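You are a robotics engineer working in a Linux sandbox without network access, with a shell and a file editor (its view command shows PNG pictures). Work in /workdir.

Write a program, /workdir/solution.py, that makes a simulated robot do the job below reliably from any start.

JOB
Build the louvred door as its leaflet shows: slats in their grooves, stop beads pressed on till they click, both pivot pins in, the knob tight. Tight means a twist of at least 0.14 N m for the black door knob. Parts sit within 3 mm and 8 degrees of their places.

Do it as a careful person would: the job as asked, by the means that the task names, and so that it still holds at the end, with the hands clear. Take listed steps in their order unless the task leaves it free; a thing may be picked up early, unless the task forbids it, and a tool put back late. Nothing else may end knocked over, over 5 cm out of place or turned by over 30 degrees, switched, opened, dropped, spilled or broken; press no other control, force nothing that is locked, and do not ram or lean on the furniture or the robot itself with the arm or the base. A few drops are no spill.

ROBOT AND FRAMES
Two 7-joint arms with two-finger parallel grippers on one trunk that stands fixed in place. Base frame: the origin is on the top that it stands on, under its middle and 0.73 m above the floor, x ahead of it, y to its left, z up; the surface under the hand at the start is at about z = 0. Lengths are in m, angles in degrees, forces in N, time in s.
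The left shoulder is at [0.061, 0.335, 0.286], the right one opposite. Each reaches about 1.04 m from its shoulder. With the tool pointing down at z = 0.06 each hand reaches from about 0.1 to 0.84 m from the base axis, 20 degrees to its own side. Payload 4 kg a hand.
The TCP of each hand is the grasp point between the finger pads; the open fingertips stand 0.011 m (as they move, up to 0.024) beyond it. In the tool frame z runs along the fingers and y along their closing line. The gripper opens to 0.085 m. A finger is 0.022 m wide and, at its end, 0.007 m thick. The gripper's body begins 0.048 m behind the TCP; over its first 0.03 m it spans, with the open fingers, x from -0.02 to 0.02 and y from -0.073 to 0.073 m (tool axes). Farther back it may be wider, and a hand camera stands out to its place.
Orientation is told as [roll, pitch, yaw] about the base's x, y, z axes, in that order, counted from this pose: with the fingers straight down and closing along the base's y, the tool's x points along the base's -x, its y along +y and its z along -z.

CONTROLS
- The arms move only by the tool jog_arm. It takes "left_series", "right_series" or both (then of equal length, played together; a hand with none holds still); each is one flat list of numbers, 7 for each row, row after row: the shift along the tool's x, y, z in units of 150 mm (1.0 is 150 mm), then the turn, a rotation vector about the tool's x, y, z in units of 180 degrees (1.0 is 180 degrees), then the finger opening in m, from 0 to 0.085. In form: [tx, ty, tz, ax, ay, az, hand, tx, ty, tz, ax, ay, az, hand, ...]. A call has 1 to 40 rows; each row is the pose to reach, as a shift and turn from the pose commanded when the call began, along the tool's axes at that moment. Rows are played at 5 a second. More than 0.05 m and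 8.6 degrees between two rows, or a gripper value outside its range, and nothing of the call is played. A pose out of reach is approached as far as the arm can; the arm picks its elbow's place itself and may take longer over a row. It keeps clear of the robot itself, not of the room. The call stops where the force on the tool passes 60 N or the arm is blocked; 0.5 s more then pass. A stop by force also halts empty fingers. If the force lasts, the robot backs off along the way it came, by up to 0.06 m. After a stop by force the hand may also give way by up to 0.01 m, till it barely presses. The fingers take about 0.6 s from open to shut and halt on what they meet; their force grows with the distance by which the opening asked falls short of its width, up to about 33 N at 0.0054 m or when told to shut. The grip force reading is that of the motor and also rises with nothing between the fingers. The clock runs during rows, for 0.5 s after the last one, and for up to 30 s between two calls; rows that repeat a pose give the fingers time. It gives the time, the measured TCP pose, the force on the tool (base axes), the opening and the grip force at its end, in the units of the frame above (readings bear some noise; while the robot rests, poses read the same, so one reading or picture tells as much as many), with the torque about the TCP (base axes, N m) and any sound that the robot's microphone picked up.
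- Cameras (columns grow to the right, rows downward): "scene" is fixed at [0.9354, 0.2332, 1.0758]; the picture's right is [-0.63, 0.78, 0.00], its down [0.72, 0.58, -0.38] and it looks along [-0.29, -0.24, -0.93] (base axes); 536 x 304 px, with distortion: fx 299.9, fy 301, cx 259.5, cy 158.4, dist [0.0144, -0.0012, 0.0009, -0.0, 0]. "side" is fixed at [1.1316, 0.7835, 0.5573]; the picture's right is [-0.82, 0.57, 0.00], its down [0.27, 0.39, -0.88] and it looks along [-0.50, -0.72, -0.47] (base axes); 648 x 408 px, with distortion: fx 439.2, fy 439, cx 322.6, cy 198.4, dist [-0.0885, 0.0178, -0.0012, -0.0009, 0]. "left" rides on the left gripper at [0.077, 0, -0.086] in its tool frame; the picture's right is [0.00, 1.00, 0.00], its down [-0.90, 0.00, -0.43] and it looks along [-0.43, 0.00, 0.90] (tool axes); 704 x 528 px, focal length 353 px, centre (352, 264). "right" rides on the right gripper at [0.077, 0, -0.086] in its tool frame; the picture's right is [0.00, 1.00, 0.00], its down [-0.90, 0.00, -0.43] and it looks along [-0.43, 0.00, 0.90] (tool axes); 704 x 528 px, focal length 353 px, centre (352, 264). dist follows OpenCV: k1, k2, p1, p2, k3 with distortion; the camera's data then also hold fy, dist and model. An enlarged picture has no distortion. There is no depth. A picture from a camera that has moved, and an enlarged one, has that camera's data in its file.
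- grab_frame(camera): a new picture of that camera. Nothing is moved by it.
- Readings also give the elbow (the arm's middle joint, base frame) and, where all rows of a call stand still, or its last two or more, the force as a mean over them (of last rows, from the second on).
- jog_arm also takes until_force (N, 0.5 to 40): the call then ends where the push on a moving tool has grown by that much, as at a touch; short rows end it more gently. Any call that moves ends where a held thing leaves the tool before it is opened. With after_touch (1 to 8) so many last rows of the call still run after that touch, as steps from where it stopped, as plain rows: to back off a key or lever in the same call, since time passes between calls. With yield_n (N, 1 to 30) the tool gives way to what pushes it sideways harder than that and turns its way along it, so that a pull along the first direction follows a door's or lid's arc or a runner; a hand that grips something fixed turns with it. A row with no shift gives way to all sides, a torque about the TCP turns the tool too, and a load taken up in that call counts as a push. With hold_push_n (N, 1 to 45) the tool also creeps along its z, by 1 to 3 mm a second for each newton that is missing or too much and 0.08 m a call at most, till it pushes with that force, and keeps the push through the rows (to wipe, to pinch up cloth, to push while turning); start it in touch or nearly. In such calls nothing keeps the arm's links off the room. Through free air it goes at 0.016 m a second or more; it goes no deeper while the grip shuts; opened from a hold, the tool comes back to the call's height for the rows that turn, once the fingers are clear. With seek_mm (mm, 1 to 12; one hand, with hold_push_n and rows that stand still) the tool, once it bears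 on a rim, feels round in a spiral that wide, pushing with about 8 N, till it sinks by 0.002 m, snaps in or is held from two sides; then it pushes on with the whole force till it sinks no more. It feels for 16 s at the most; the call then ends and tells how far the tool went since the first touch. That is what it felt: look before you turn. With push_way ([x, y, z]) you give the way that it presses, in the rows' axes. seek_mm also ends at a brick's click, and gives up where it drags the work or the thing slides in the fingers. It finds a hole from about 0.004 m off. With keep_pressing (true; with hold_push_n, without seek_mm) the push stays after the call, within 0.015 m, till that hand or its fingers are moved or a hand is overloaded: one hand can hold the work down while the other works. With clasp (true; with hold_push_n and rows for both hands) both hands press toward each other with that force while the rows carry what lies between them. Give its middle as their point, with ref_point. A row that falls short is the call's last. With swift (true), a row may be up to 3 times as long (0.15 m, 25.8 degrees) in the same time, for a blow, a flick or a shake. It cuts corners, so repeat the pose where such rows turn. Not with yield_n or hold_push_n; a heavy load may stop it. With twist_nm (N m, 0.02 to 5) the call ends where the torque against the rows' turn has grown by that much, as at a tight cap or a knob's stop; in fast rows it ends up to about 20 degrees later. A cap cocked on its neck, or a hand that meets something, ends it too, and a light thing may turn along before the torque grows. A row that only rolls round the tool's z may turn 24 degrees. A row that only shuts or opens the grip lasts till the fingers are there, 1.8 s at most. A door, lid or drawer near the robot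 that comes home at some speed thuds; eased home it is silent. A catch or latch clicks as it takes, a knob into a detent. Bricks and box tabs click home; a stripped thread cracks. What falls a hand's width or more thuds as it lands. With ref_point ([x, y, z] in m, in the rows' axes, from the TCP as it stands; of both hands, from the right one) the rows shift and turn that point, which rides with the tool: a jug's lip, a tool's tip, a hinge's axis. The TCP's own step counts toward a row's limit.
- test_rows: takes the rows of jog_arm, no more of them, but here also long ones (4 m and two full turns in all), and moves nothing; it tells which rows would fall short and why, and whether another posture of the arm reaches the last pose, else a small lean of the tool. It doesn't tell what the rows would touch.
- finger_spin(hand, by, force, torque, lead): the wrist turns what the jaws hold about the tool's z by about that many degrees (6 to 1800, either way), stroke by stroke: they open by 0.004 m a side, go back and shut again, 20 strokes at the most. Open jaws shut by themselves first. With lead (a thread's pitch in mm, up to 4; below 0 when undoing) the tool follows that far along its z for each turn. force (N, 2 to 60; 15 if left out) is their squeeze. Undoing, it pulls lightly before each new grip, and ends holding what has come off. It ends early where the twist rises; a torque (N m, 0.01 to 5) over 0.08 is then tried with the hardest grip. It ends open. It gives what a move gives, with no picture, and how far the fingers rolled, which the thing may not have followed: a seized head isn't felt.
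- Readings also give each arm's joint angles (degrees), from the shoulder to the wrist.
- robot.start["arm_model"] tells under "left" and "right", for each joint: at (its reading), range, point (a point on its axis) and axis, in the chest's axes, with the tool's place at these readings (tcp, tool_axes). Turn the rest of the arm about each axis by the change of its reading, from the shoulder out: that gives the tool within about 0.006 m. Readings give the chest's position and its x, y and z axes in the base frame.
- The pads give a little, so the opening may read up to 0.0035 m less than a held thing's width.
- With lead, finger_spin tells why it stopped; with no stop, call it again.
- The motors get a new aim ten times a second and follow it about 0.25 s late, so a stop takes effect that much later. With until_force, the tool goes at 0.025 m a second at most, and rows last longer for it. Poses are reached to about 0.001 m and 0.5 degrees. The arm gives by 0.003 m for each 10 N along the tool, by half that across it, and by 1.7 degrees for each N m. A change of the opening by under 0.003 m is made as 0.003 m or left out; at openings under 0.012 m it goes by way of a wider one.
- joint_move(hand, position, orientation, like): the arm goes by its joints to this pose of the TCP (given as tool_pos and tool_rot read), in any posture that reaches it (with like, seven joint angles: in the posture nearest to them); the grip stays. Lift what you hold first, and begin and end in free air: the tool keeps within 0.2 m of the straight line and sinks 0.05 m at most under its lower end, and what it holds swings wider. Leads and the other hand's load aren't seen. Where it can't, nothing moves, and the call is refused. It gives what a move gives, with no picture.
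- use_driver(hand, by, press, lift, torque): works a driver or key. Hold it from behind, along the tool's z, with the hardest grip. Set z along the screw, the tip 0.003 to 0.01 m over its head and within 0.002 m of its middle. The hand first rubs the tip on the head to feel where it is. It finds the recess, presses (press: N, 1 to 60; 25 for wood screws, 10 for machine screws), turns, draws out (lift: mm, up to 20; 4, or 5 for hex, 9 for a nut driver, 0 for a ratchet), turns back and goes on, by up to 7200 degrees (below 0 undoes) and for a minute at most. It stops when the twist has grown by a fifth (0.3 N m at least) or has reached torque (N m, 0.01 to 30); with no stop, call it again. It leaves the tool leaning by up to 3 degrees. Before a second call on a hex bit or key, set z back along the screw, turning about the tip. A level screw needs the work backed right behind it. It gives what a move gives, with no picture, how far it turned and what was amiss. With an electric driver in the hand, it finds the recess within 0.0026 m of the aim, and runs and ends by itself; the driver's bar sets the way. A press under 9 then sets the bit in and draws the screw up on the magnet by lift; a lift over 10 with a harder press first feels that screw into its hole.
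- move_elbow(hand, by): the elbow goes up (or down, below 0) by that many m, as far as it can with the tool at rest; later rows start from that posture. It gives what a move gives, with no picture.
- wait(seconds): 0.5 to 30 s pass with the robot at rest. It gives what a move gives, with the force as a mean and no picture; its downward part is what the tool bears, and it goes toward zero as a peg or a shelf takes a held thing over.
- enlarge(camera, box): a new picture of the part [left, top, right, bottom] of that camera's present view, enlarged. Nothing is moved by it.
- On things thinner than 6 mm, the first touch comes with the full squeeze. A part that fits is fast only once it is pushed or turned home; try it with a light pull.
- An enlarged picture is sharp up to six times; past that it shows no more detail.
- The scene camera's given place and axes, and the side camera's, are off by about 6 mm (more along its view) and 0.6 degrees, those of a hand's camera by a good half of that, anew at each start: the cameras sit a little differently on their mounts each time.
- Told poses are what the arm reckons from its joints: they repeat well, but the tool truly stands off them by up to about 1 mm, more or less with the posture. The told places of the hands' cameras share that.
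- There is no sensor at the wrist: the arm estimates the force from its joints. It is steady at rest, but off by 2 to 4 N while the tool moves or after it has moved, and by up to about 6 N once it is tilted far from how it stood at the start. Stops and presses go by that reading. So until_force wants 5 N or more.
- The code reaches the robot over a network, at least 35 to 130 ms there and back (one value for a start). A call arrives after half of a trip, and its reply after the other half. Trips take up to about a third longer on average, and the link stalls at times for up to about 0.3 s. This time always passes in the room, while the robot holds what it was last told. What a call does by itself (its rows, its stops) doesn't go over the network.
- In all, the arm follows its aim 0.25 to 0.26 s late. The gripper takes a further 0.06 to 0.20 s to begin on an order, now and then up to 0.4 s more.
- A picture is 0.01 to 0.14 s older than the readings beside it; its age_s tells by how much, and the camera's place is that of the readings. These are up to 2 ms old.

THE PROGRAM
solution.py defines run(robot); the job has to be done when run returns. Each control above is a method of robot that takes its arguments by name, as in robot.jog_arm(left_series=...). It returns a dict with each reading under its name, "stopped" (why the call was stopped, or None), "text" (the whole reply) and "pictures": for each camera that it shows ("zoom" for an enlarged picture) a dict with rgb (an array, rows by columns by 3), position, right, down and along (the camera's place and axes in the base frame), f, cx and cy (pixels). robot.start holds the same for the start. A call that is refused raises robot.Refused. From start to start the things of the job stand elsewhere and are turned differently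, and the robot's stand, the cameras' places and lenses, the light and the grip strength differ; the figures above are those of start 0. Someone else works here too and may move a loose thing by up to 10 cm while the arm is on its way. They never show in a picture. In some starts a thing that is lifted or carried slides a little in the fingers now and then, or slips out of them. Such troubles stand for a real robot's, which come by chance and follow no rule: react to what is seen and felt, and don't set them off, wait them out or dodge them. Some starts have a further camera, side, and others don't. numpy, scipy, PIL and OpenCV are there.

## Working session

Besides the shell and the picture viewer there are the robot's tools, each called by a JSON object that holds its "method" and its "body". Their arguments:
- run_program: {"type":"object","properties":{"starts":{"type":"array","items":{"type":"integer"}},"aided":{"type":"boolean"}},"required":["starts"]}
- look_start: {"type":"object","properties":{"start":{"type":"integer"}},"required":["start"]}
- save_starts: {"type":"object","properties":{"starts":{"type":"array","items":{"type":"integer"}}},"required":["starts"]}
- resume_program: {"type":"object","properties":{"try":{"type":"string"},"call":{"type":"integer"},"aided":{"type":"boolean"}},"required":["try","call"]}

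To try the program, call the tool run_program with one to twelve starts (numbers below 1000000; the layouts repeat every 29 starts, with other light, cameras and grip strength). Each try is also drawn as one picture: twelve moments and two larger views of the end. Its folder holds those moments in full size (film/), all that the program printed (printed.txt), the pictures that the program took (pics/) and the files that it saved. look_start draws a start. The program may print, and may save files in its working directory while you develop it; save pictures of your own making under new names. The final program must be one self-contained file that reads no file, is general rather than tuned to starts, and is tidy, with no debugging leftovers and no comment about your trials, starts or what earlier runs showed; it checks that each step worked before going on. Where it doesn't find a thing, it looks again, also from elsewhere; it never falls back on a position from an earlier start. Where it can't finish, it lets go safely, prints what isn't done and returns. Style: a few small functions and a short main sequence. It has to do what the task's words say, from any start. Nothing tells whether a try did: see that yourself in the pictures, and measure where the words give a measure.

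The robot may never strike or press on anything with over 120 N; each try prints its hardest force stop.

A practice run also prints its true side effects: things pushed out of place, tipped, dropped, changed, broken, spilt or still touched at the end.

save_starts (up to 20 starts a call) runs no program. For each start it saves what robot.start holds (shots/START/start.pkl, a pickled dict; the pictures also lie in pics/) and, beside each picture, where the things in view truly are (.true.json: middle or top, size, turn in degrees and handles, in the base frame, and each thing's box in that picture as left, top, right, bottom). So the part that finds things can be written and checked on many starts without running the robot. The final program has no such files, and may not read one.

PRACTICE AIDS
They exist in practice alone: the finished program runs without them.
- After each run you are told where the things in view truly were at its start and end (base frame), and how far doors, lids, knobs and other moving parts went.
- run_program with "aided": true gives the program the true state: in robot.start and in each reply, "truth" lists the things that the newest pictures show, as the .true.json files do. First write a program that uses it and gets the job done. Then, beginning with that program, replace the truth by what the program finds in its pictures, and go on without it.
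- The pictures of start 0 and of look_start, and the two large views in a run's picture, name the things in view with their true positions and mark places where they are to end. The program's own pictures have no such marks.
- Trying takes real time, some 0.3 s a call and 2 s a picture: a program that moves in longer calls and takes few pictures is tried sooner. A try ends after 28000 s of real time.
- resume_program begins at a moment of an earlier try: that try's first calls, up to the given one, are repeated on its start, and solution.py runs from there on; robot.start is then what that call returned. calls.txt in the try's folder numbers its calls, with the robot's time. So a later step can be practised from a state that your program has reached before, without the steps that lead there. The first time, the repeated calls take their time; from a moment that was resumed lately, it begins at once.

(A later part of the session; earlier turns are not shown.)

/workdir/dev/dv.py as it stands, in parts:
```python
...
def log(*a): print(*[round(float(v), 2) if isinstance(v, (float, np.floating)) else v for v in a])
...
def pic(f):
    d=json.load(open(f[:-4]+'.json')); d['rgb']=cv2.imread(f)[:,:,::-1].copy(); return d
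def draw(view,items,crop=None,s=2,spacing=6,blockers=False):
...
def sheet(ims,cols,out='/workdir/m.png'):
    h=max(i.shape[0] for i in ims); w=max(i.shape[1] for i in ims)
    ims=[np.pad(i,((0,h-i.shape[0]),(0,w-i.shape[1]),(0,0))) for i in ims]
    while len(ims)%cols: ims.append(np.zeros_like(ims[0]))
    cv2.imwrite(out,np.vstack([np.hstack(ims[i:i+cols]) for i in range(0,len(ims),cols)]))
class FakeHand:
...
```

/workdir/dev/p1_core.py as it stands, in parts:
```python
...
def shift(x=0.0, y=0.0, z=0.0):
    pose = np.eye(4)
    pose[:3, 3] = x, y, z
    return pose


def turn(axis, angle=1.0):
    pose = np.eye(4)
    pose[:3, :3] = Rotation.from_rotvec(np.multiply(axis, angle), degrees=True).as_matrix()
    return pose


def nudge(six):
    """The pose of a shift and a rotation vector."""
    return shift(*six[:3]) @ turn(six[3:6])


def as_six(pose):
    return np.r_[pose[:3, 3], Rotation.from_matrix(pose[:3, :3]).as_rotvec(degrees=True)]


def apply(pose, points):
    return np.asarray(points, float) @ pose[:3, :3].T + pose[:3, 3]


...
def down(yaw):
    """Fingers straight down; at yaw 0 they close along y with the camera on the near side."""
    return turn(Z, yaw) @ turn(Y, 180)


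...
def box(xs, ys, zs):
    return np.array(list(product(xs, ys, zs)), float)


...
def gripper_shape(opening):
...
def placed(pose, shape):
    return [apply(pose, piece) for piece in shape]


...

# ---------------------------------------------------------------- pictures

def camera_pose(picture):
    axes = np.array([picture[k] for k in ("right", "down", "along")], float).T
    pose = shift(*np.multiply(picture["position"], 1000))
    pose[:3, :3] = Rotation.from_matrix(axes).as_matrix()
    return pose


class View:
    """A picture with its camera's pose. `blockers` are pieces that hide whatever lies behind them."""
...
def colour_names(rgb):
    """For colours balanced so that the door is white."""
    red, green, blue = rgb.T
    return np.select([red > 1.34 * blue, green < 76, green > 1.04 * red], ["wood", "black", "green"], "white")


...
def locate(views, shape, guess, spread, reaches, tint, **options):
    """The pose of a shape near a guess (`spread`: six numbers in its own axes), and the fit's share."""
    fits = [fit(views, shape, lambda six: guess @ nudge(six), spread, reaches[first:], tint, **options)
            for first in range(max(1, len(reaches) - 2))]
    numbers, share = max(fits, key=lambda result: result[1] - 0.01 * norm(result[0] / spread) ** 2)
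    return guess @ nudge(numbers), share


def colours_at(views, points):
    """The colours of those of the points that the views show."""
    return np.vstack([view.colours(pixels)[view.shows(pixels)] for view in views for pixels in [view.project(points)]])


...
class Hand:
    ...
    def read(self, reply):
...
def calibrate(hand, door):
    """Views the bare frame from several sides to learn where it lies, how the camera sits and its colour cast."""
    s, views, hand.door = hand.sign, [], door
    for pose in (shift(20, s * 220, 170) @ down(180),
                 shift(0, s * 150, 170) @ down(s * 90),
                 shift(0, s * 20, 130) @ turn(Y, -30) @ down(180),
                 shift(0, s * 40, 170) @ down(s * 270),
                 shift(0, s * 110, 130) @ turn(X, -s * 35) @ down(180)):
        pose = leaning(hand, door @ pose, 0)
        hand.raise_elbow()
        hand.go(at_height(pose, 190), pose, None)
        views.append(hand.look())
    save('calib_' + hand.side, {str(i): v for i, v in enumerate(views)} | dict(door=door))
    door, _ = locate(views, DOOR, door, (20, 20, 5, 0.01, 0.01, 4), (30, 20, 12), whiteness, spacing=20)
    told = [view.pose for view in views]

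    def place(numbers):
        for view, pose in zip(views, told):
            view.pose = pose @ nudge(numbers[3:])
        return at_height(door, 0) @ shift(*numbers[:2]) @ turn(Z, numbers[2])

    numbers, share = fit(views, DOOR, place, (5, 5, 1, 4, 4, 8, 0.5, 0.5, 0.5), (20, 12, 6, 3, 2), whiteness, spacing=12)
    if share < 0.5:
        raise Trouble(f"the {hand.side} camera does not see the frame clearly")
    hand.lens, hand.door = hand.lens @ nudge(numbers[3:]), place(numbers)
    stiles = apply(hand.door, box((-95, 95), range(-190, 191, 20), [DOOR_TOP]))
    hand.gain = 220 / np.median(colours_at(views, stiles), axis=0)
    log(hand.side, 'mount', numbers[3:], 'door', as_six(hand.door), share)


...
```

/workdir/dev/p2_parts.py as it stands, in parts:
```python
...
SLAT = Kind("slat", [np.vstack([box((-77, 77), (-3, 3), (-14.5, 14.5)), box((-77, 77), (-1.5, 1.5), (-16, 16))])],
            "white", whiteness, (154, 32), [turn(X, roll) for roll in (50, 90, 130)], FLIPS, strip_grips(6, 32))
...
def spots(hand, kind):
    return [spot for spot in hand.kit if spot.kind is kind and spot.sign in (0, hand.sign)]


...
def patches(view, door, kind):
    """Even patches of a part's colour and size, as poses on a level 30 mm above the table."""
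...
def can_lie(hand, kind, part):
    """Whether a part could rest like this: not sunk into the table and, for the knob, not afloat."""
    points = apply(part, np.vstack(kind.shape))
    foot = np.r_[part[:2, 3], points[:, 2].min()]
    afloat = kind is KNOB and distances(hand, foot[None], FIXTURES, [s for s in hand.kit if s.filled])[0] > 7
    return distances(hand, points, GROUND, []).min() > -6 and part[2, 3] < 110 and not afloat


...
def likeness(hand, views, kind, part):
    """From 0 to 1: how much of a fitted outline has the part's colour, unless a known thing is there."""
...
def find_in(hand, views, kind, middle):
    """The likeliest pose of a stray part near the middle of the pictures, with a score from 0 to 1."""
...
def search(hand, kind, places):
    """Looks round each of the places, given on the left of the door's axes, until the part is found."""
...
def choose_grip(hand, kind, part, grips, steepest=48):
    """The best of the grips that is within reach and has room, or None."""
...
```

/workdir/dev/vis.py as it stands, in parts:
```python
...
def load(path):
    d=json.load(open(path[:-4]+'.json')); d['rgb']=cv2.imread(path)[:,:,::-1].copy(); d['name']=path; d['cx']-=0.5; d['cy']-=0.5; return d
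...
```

```bash
cd /workdir; sed -n '300,330p' runs/037_start172/calls.txt | cut -c1-200; for s in 152 159 172; do echo; echo $s; grep mount runs/038_start$s/log.txt; ls runs/037_start$s/pics | grep png | tr '\n' ' ' | sed 's/.png//g; s/_right/r/g; s/_left/l/g'; echo; grep -n -i "left the tool\|stopped" runs/037_start$s/calls.txt | cut -c1-160; done; ls dev; cat dev/res*.py 2>/dev/null | head -60
```

```text
300 476.1 s grab_frame
301 479.5 s jog_arm
302 479.6 s grab_frame
303 480.6 s jog_arm
304 482.2 s jog_arm
305 483.8 s jog_arm
306 485.4 s jog_arm
307 498.8 s jog_arm
308 499.8 s jog_arm
309 503.2 s jog_arm
310 503.2 s grab_frame
311 506.6 s jog_arm
312 506.7 s grab_frame
313 510.1 s jog_arm
314 510.2 s grab_frame
315 511.2 s jog_arm
316 512.8 s jog_arm
317 514.4 s jog_arm
318 516.2 s jog_arm
319 526.8 s jog_arm
320 527.7 s jog_arm
321 531.3 s jog_arm
322 531.5 s grab_frame
323 532.9 s move_elbow
324 536.3 s jog_arm
325 536.4 s grab_frame
326 539.8 s jog_arm
327 539.9 s grab_frame
328 541.0 s move_elbow
329 542.0 s jog_arm
330 543.6 s jog_arm

152
left mount [ 0.53  1.07 -6.   -0.03 -0.16 -0.56] door [534.76 109.96   0.    -0.    -0.    -0.1 ] 0.95
right mount [-2.32 -4.8   4.7   0.1   0.27 -0.09] door [534.99 109.78   0.     0.    -0.    -0.11] 0.97
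000l 000r 000_scene 000_side 005_scene 007l 010l 014l 018l 022l 029r 032r 036r 040r 042r 050l 056l 079l 081l 084l 091l 096l 099l 103l 106l 111l 114l 118l 120l 126l 129l 133l 135l 141l 143l 148l 150l 156l 158l 162l 164l 170l 172l 177l 183r 199r 201r 203r 211r 216r 218r 222r 227r 230r 232r 239r 254r 256r 259r 266r 272r 274r 278r 282r 285r 288r 295r 301r 303r 307r 311r 314r 317r 323r 328r 330r 335r 339r 342r 344r 351r 373r 375r 377r 383r 388r 391r 395r 405r 407r 409r 418r 420r 422r 429r 443r 445r 447r 454r 469r 471r 474r 482r 498r 500r 503r 510r 

159
left mount [-2.8   1.6   3.11 -0.32 -0.07  0.  ] door [535.25  59.52   0.    -0.     0.    -0.01] 0.95
right mount [-6.46 -1.98 -2.24 -0.22 -0.58  0.3 ] door [535.01  60.29  -0.    -0.    -0.     0.12] 0.98
000l 000r 000_scene 000_side 005_scene 007l 010l 014l 018l 022l 029r 032r 036r 040r 043r 050l 056l 058l 063l 065l 072l 074l 079l 081l 087l 090l 094l 097l 102l 105l 109l 111l 128l 131l 133l 140l 146l 148l 153l 155l 161l 163l 167l 173r 188r 191r 193r 200r 215r 217r 219r 226r 232r 234r 238r 243r 246r 248r 255r 260r 262r 266r 271r 274r 276r 283r 297r 300r 302r 309r 323r 325r 328r 334r 339r 341r 345r 350r 353r 355r 361r 367r 385r 388r 390r 397r 402r 405r 409r 413r 416r 418r 425r 430r 448r 450r 452r 459r 464r 466r 470r 476r 478r 480r 496r 498r 500r 516r 518r 520r 535r 537r 539r 553r 555r 558r 572r 574r 576r 

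172
left mount [ 0.86 -0.92  5.29 -0.03  0.06  0.06] door [586.08  60.14   0.    -0.     0.     0.21] 0.91
right mount [-1.2  -1.16 -6.97 -0.12  0.27 -0.36] door [584.75  60.92   0.     0.    -0.    -0.02] 0.91
000l 000r 000_scene 000_side 005_scene 007l 010l 014l 018l 020l 028r 031r 035r 037r 041r 048l 054l 056l 061l 064l 070l 072l 077l 079l 085l 105l 108l 111l 119l 124l 144l 147l 150l 156l 162l 164l 169l 171l 176l 179l 183l 185l 191l 193l 197l 199l 205l 207l 211l 217r 232r 234r 237r 244r 249r 251r 255r 257r 263r 265r 269r 271r 286r 290r 292r 301r 303r 305r 314r 316r 318r 325r 330r 332r 336r 340r 344r 346r 355r 357r 359r 368r 371r 373r 380r 386r 388r 392r 396r 399r 401r 410r 412r 414r 423r 426r 428r 435r 441r 443r 447r 452r 454r 456r 465r 467r 469r 477r 480r 482r 496r 498r 500r 509r 511r 513r 522r 524r 526r 532r 542r 545r 547r 555r 557r 559r 568r 570r 572r 586r 588r 590r 599r 601r 603r 609r 623r 625r 627r 635r 637r 639r 654r 656r 658r 664r 
base.py
build.sh
dev_036.py
drop.py
dv.py
ed.py
final.py
final_v1.py
final_v2.py
fit1.py
fk.py
hook.py
mont.py
nos.py
old
p1_core.py
p2_parts.py
p3_steps.py
p4_main.py
par1.pkl
pl.sh
rl.sh
run_a.py
run_b.py
run_c.py
run_d.py
run_e.py
run_f.py
run_g.py
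run_h.py
run_i.py
run_k.py
sp.py
t1.py
t10.py
t11.py
t12.py
t13.py
t14.py
t15.py
t16.py
t17.py
t18.py
t19.py
t2.py
t20.py
t21.py
t22.py
t23.py
t24.py
t25.py
t26.py
t27.py
t28.py
t3.py
t4.py
t5.py
t6.py
t7.py
t8.py
t9.py
tr.sh
vis.py
```

```bash
cd /workdir; cat > dev/off.py <<'E'
# offline replay of searches from a non-dev run's pictures, with the calibration of a dev run of the same start
exec(open('/workdir/dev/dv.py').read())
import re
def ctx(dev,side):
    st=pickle.load(open(dev+'/calibrated.pkl','rb'))[side=='right']
    l=[l for l in open(dev+'/log.txt') if l.startswith(side+' mount')][0]
    return np.array(re.search(r'\[(.*?)\]',l).group(1).split(),float),st
def view_of(run,dev,n,side='right',opening=85):
    m,st=ctx(dev,side); p=pic(f'{run}/pics/{n:03d}_{side}.png'); pose=camera_pose(p)@nudge(m)
    hp=pose@inv(st[0]); v=View(p,pose,placed(hp,gripper_shape(opening)),st[4]); v.hand=hp; return v
def fake(dev,side,slats_in,racks_left):
    m,st=ctx(dev,side); h=FakeHand(dict(door=st[1],side=side,filled=st[3]))
    for s in h.kit:
        if s.kind is SLAT and s.sign==1 and side=='right': s.filled=s.in_door
    own=spots(h,SLAT)
    for k,s in enumerate([s for s in own if s.in_door]): s.filled=k<slats_in
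    for k,s in enumerate([s for s in own if not s.in_door]): s.filled=k>=6-racks_left
    return h
E
cat > dev/t30.py <<'E'
exec(open('/workdir/dev/off.py').read())
run,dev='runs/037_start172','runs/038_start172'
ims=[]
for ns,i,r,mid in (((286,290,292),2,3,(0,-230)),((301,303,305),2,3,(0,-100)),((314,316,318),2,3,(0,-380)),((452,454,456),5,0,(0,-230)),((509,511,513),5,0,(0,-230)),((522,524,526),5,0,(0,-100)),((654,656,658),5,0,(0,-230))):
    h=fake(dev,'right',i,r); vs=[view_of(run,dev,n) for n in ns]
    sc,p=find_in(h,vs,SLAT,apply(h.door,(*mid,0)))
    print(ns,round(sc,2),None if p is None else as_six(inv(h.door)@p))
    if ns[0] in (286,452): ims+=[draw(v,[(SLAT.shape,p)] if p is not None else [],s=0.75) for v in vs]
for n in (532,609,664): ims.append(draw(view_of(run,dev,n),[],s=.75))
sheet(ims,3)
E
python dev/t30.py
```

```text
(286, 290, 292) 0.54 [ -11.88 -136.16   68.38   54.94   -0.07    0.01]
(301, 303, 305) 0.7 [-85.61 102.38  65.81  75.36 -75.   -66.58]
(314, 316, 318) 0.28 [ -10.97 -159.62   61.16   62.85    0.35    0.04]
(452, 454, 456) 0.54 [   2.01 -156.06   77.28  147.94    0.02   -0.07]
(509, 511, 513) 0.57 [  84.53 -126.2    65.46   63.69  -63.32  -72.91]
(522, 524, 526) 0.68 [ 11.38 -90.82  67.23 111.05  -8.37  -0.11]
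(654, 656, 658) 0.47 [-87.2  -43.04  63.77  75.07 -74.68 -68.49]
```

View /workdir/m.png

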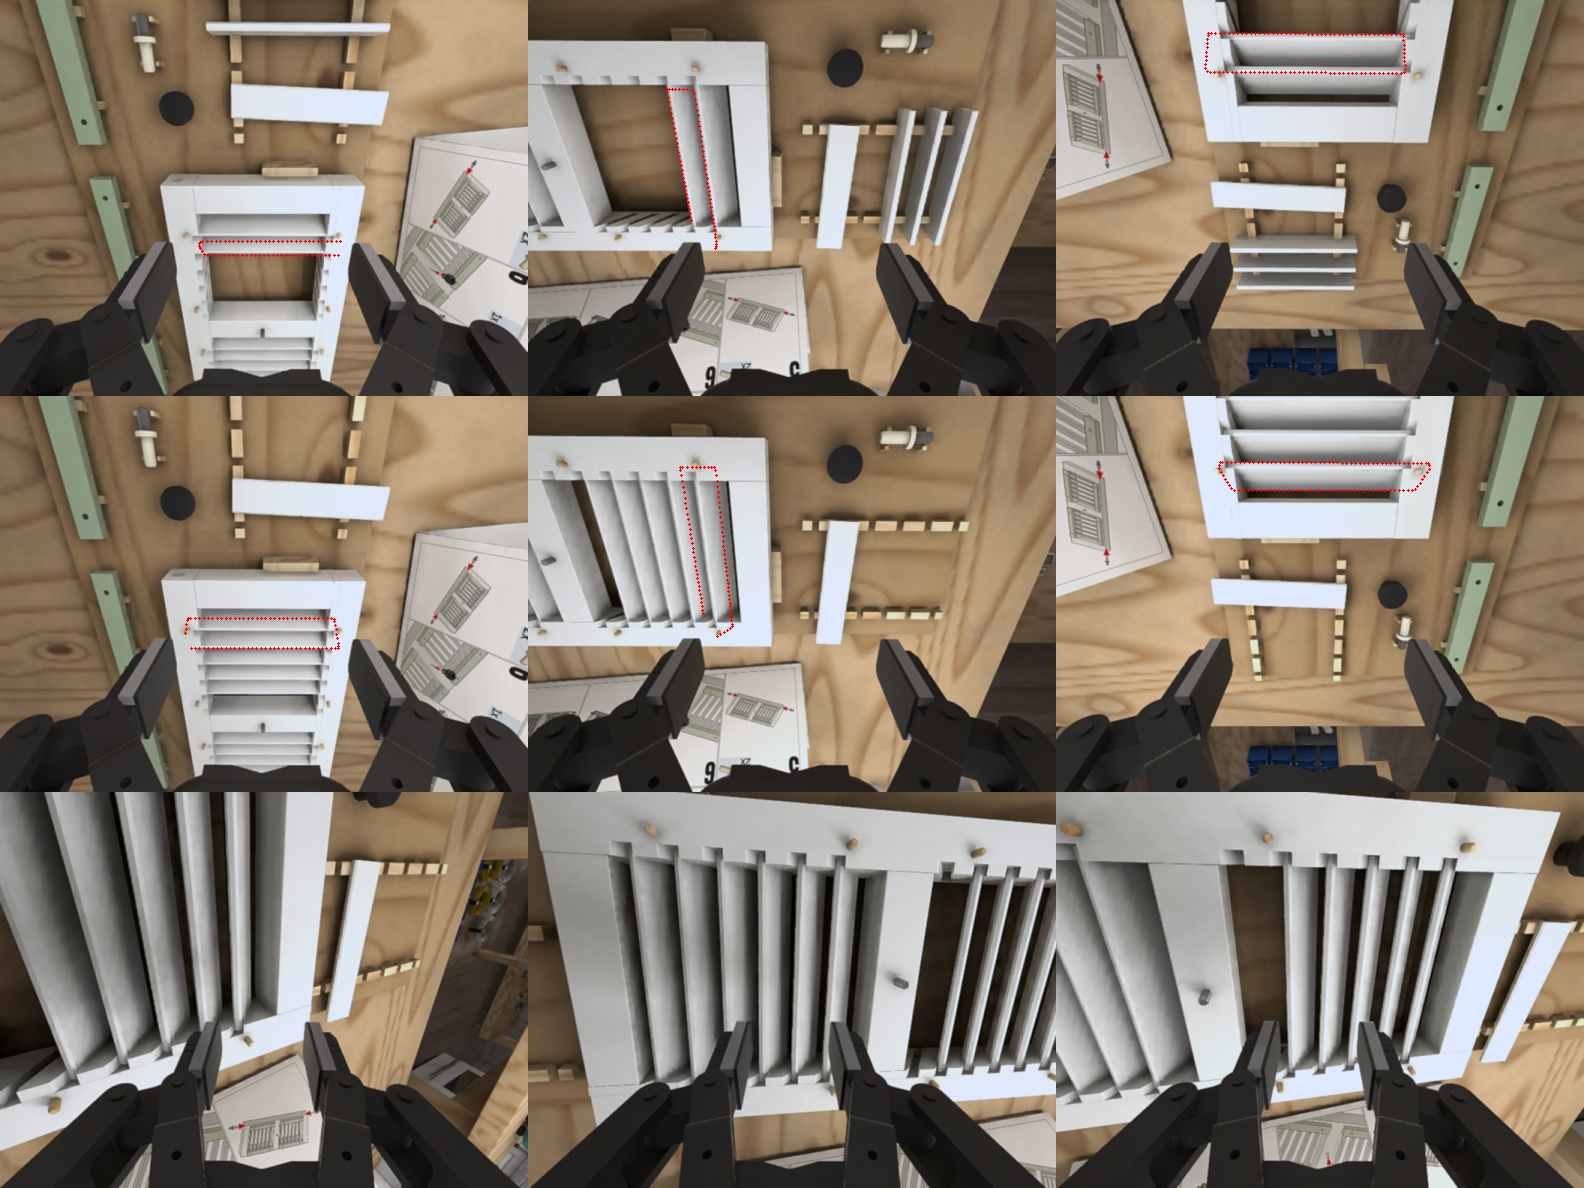

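```bash
cd /workdir; cat > dev/t31.py <<'E'
exec(open('/workdir/dev/off.py').read())
run,dev='runs/037_start172','runs/038_start172'
h=fake(dev,'right',5,0); vs=[view_of(run,dev,n) for n in (452,454,456)]
print(ctx(dev,'right')[1][4])
g=h.door@shift(-46,-282,25)@turn(Z,-3)@turn(X,90)
p,sh=locate(vs,SLAT.shape,g,(8,8,8,20,8,5),(14,7,4,2),whiteness,spacing=4)
print(as_six(inv(h.door)@p),sh,likeness(h,vs,SLAT,p),can_lie(h,SLAT,p))
c=colours_at(vs,apply(p,box(range(-60,60,10),[0],(-8,0,8)))); print(np.median(c,0),np.unique(colour_names(c),return_counts=True))
for v in vs: print([as_six(inv(h.door)@q)[[0,1,5]].round() .tolist() for q in patches(v,h.door,SLAT)])
import glob
for f in sorted(glob.glob('runs/03[68]_start*/calibrated.pkl')):
    print(f[5:18],[ (s[4]/s[4][0]).round(2).tolist()+[round(float(220/s[4][0]))] for s in pickle.load(open(f,'rb'))])
E
python dev/t31.py
```

```text
[0.88 0.92 1.  ]
[ -46.07 -281.1    28.58   93.94   -2.09   -1.78] 0.6485714285714286 0.1111111111111111 True
[223.6  233.62 251.  ] (array(['green', 'white'], dtype='<U5'), array([97, 11]))
[[181.0, -138.0, -90.0], [180.0, -302.0, -90.0], [-46.0, -281.0, -3.0], [-1.0, -1.0, 0.0], [-1.0, -86.0, 0.0], [0.0, -58.0, 0.0], [-3.0, 75.0, -1.0], [0.0, -34.0, 0.0], [-1.0, 103.0, 0.0], [1.0, 129.0, 2.0], [-0.0, -110.0, 0.0], [-5.0, -82.0, 0.0], [97.0, -18.0, -90.0], [-11.0, -27.0, 2.0], [-57.0, -281.0, -3.0], [-69.0, -281.0, -3.0], [-103.0, -47.0, -89.0]]
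[[-47.0, -279.0, -2.0], [-82.0, -427.0, 7.0], [-13.0, -10.0, 0.0], [-113.0, -432.0, 5.0], [-10.0, -92.0, 0.0], [-11.0, -40.0, -0.0], [-12.0, -66.0, 0.0], [-10.0, -144.0, 0.0], [-10.0, -118.0, 0.0], [85.0, -90.0, 90.0], [85.0, -113.0, -90.0], [-109.0, -17.0, -90.0], [-109.0, -34.0, -90.0], [-60.0, -280.0, -3.0], [-71.0, -279.0, -3.0]]
[[178.0, -149.0, 90.0], [178.0, -312.0, -90.0], [-43.0, -492.0, -8.0], [-48.0, -284.0, -3.0], [-143.0, -144.0, -90.0], [-51.0, -485.0, -1.0], [-69.0, -489.0, -6.0], [-57.0, -418.0, 6.0], [-43.0, -451.0, 4.0], [179.0, -319.0, -90.0], [-3.0, -154.0, 0.0], [-1.0, -101.0, 0.0], [-1.0, -127.0, 0.0], [95.0, -154.0, -90.0], [-103.0, -162.0, -90.0]]
036_start117/ [[1.0, 1.0199999809265137, 1.090000033378601, 223], [1.0, 1.0, 1.0499999523162842, 231]]
036_start120/ [[1.0, 1.0299999713897705, 1.149999976158142, 188], [1.0, 1.059999942779541, 1.2200000286102295, 209]]
036_start122/ [[1.0, 1.0299999713897705, 1.1299999952316284, 213], [1.0, 0.9900000095367432, 1.0299999713897705, 222]]
036_start125/ [[1.0, 1.0, 1.0800000429153442, 253], [1.0, 1.0499999523162842, 1.149999976158142, 232]]
036_start127/ [[1.0, 1.0199999809265137, 1.1200000047683716, 207], [1.0, 1.0700000524520874, 1.2000000476837158, 230]]
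036_start131/ [[1.0, 1.0700000524520874, 1.2200000286102295, 199], [1.0, 1.0299999713897705, 1.1399999856948853, 191]]
036_start135/ [[1.0, 0.9800000190734863, 0.9900000095367432, 227], [1.0, 0.9599999785423279, 0.949999988079071, 229]]
036_start137/ [[1.0, 0.9900000095367432, 1.0399999618530273, 233], [1.0, 1.0, 1.0299999713897705, 229]]
036_start139/ [[1.0, 1.0199999809265137, 1.1100000143051147, 254], [1.0, 1.0, 1.0800000429153442, 219]]
036_start144/ [[1.0, 0.9700000286102295, 1.0, 231], [1.0, 1.0199999809265137, 1.0700000524520874, 254]]
038_start152/ [[1.0, 1.0299999713897705, 1.1100000143051147, 218], [1.0, 1.0099999904632568, 1.059999942779541, 213]]
038_start159/ [[1.0, 0.9900000095367432, 1.0199999809265137, 240], [1.0, 1.0299999713897705, 1.090000033378601, 221]]
038_start172/ [[1.0, 1.0, 1.0700000524520874, 202], [1.0, 1.0399999618530273, 1.1399999856948853, 251]]
```

```bash
cd /workdir; python - <<'E'
exec(open('dev/ed.py').read())
E
cat dev/ed.py; python - <<'E'
p='/workdir/dev/p1_core.py'; s=open(p).read()
s=s.replace('''    """For colours balanced so that the door is white."""
    red, green, blue = rgb.T''','''    """For colours balanced so that the door is WHITE; what is brighter may be overexposed."""
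    red, green, blue = np.minimum(rgb, WHITE).T''')
s=s.replace("hand.gain = 220 / np","hand.gain = WHITE / np")
s=s.replace('''# ---------------------------------------------------------------- pictures

''','''# ---------------------------------------------------------------- pictures

WHITE = 220


''')
open(p,'w').write(s)
E
cat > dev/t32.py <<'E'
exec(open('/workdir/dev/off.py').read())
run,dev='runs/037_start152','runs/038_start152'
ims=[]
for ns,i,r,mid in (((199,201,203),1,4,(0,-230)),((254,256,259),3,2,(0,-230)),((301,303,307),4,1,(0,-230)),((339,342,344),4,1,(0,-230)),((373,375,377),4,1,(0,-230)),((405,407,409),4,1,(0,-230)),((418,420,422),4,1,(0,-100)),((443,445,447),4,1,(0,-230)),((498,500,503),4,1,(0,-230))):
    h=fake(dev,'right',i,r); vs=[view_of(run,dev,n) for n in ns]
    sc,p=find_in(h,vs,SLAT,apply(h.door,(*mid,0)))
    print(ns,round(sc,2),None if p is None else as_six(inv(h.door)@p))
for n in (311,314,317,323,328,330,335,339,342,344,351,373,375,377,383,388,391,395,405,407,429,445,454,510): 
    im=draw(view_of(run,dev,n),[],s=.47); cv2.putText(im,str(n),(5,20),0,.7,(0,0,255),2); ims.append(im)
sheet(ims,5)
E
python dev/t32.py
```

```text
import glob
def sub(old,new,count=1):
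    hits=[f for f in sorted(glob.glob('/workdir/dev/p[1-9]_*.py')) if old in open(f).read()]
    assert len(hits)==1 and (count!=1 or open(hits[0]).read().count(old)==1), (old[:60],hits)
    s=open(hits[0]).read(); open(hits[0],'w').write(s.replace(old,new))
def block(start,end,new):
    hits=[f for f in sorted(glob.glob('/workdir/dev/p[1-9]_*.py')) if start in open(f).read()]
    assert len(hits)==1,(start,hits)
    s=open(hits[0]).read(); a=s.index(start); b=s.index(end,a+1) if end else len(s)
    open(hits[0],'w').write(s[:a]+new+s[b:])
(199, 201, 203) 0.81 [ -38.85 -249.65   33.15  151.44    0.2    -0.23]
(254, 256, 259) 0.84 [ -29.44 -346.79   26.52    0.74    0.3     0.09]
(301, 303, 307) 0.81 [ -34.98 -315.19   28.17   -0.19    0.02    0.18]
(339, 342, 344) 0.96 [ -38.97 -249.46   32.81  -30.07    0.13    0.12]
(373, 375, 377) 0.91 [ -36.36 -315.72   26.18    0.41    0.26    0.  ]
(405, 407, 409) 0.48 [   3.62 -113.42   69.57   49.86    0.27   -0.02]
(418, 420, 422) 0.64 [-24.1  -78.51  62.22  86.7    4.05   4.94]
(443, 445, 447) 0.74 [-25.34 -93.12  63.91  86.6    4.39   4.25]
(498, 500, 503) 0.69 [-26.59 -99.78  63.67  86.51   5.84   6.53]
```

View /workdir/m.png

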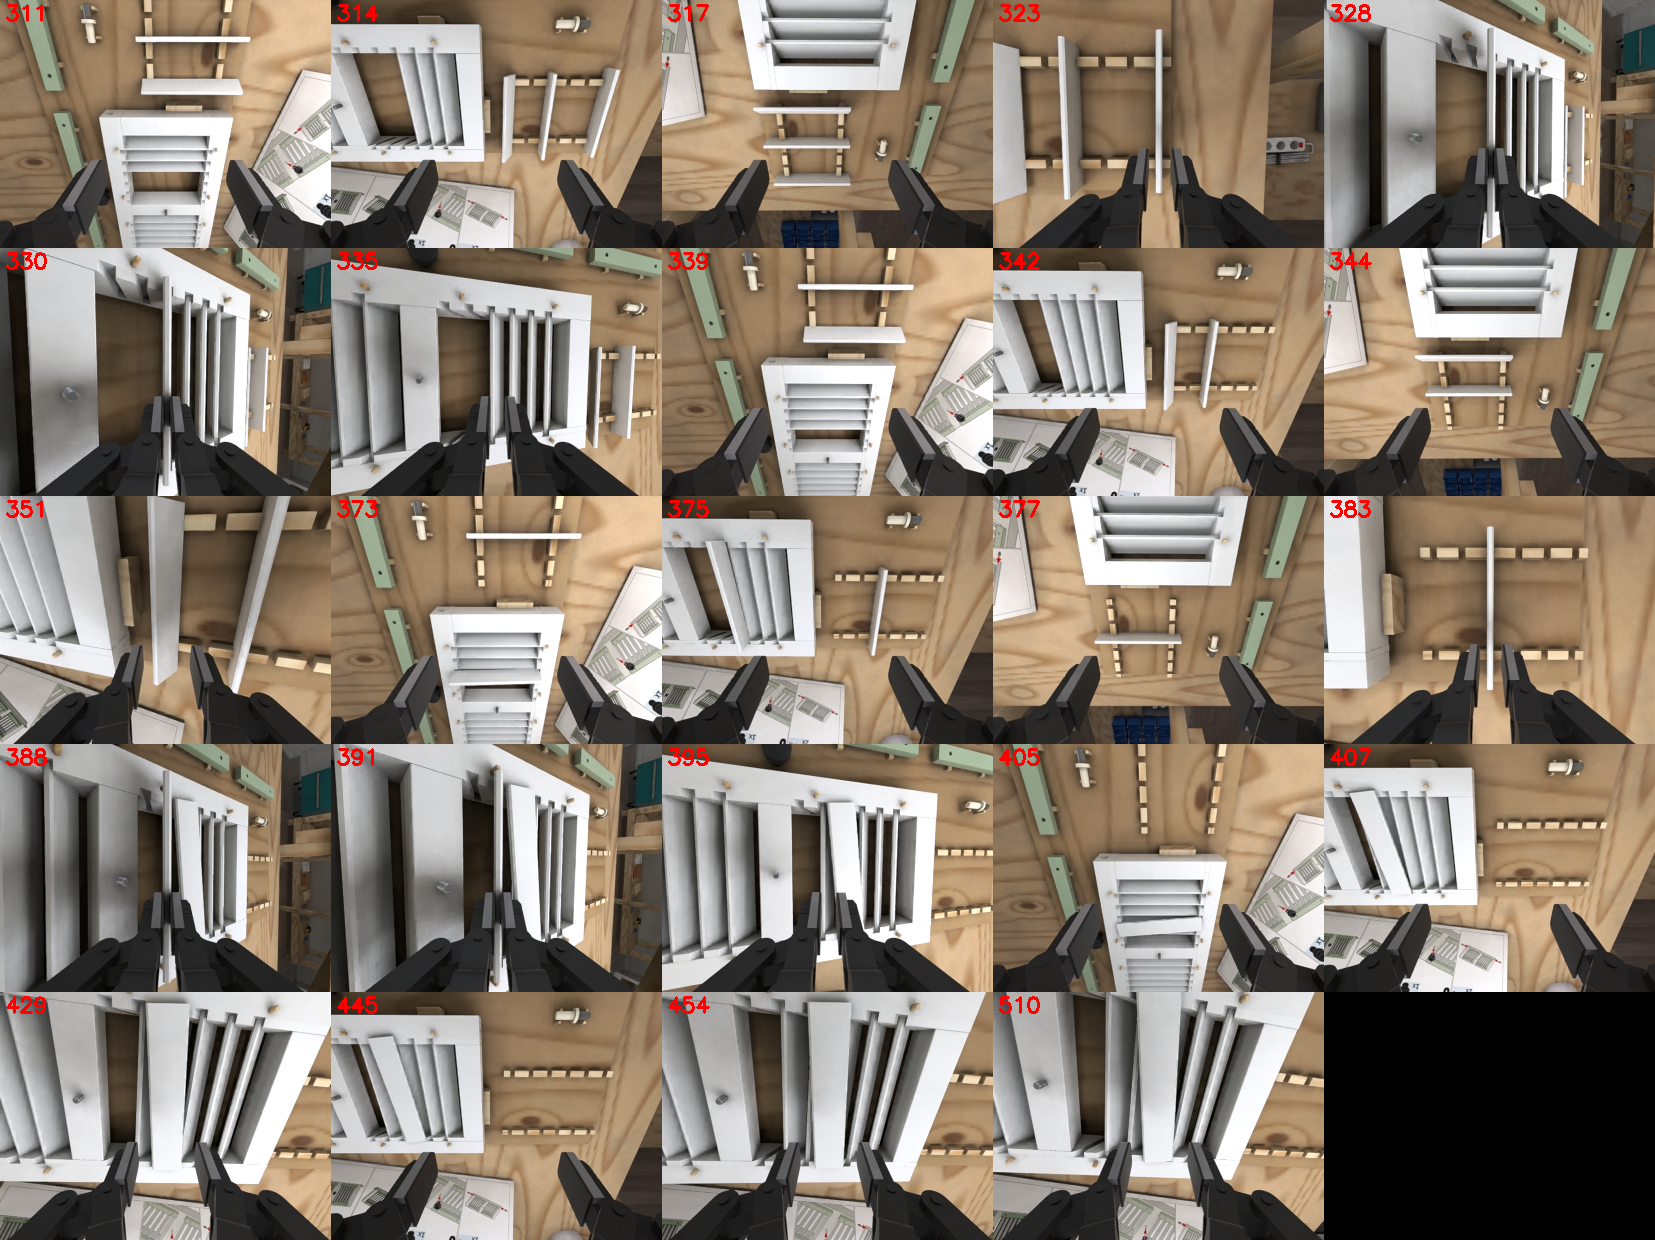

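```bash
cd /workdir
cat > dev/t33.py <<'E'
exec(open('/workdir/dev/off.py').read())
run,dev='runs/037_start159','runs/038_start159'
ims=[]
for ns in ((476,478,480),(496,498,500),(572,574,576)):
    h=fake(dev,'right',5,0); vs=[view_of(run,dev,n) for n in ns]
    t=time.time(); sc,p=find_in(h,vs,SLAT,apply(h.door,(0,-230,0))); t1=time.time()
    g=choose_grip(h,SLAT,p,SLAT.grips)
    print(ns,round(sc,2),as_six(inv(h.door)@p),None if g is None else as_six(g),round(t1-t),round(time.time()-t1))
ims+=[draw(v,[(SLAT.shape,p)],s=1,crop=(150,50,560,330)) for v in vs]
sheet(ims,3)
run,dev='runs/037_start152','runs/038_start152'
for ns in ((418,420,422),(443,445,447),(498,500,503)):
    h=fake(dev,'right',5,0); vs=[view_of(run,dev,n) for n in ns]
    sc,p=find_in(h,vs,SLAT,apply(h.door,(0,-230,0)))
    g=choose_grip(h,SLAT,p,SLAT.grips)
    print(ns,round(sc,2),as_six(inv(h.door)@p),None if g is None else as_six(inv(h.door@down(180))@p@g))
    for dx in (-15,15,30,45):
        q,sh=locate(vs,SLAT.shape,p@shift(dx),(8,8,8,20,8,5),(7,4,2,2),whiteness,spacing=4)
        print('   ',dx,as_six(inv(h.door)@q),round(sh,2),round(likeness(h,vs,SLAT,q),2))
E
python dev/t33.py
```

```text
(476, 478, 480) 0.81 [ -50.99 -234.38   20.37   65.89   -1.43   -1.25] None 8 3
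(496, 498, 500) 0.82 [ -50.84 -234.44   20.69   65.85   -1.49   -1.2 ] None 8 2
(572, 574, 576) 0.84 [ -50.88 -234.49   20.59   65.77   -1.53   -1.2 ] None 9 3
(418, 420, 422) 0.64 [-24.1  -78.51  62.22  86.7    4.05   4.94] [-24.07  78.61 -60.42  -3.22   0.57  -5.77]
    -15 [-37.18 -79.84  62.2   86.75   4.21   4.81] 0.61 0.93
    15 [ -6.03 -76.67  62.32  86.64   4.26   4.81] 0.77 0.93
    30 [  0.3  -76.02  62.43  86.55   4.32   4.78] 0.89 0.94
    45 [ 22.74 -73.72  62.49  87.03   4.11   4.91] 0.7 1.0
(443, 445, 447) 0.74 [-25.34 -93.12  63.91  86.6    4.39   4.25] [-25.34  93.23 -62.11  -3.32  -0.09  -5.54]
    -15 [-38.79 -94.41  63.92  86.74   4.22   4.26] 0.69 1.0
    15 [-11.37 -91.43  63.41  86.29   5.41   4.15] 0.73 1.0
    30 [  1.6  -90.29  63.58  86.01   4.95   4.21] 0.95 0.96
    45 [ 14.39 -88.04  62.11  86.15   6.62   3.9 ] 0.7 0.69
(498, 500, 503) 0.69 [-26.59 -99.78  63.67  86.51   5.84   6.53] [-26.56  99.88 -61.87  -3.34   0.44  -7.94]
    -15 [ -40.26 -101.33   62.28   90.9     6.47    6.1 ] 0.64 0.96
    15 [-10.23 -97.54  63.97  85.97   6.1    6.39] 0.73 1.0
    30 [  2.31 -95.75  63.87  85.97   6.15   6.39] 0.89 1.0
    45 [ 17.59 -93.57  63.87  85.83   6.21   6.39] 0.72 1.0
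```

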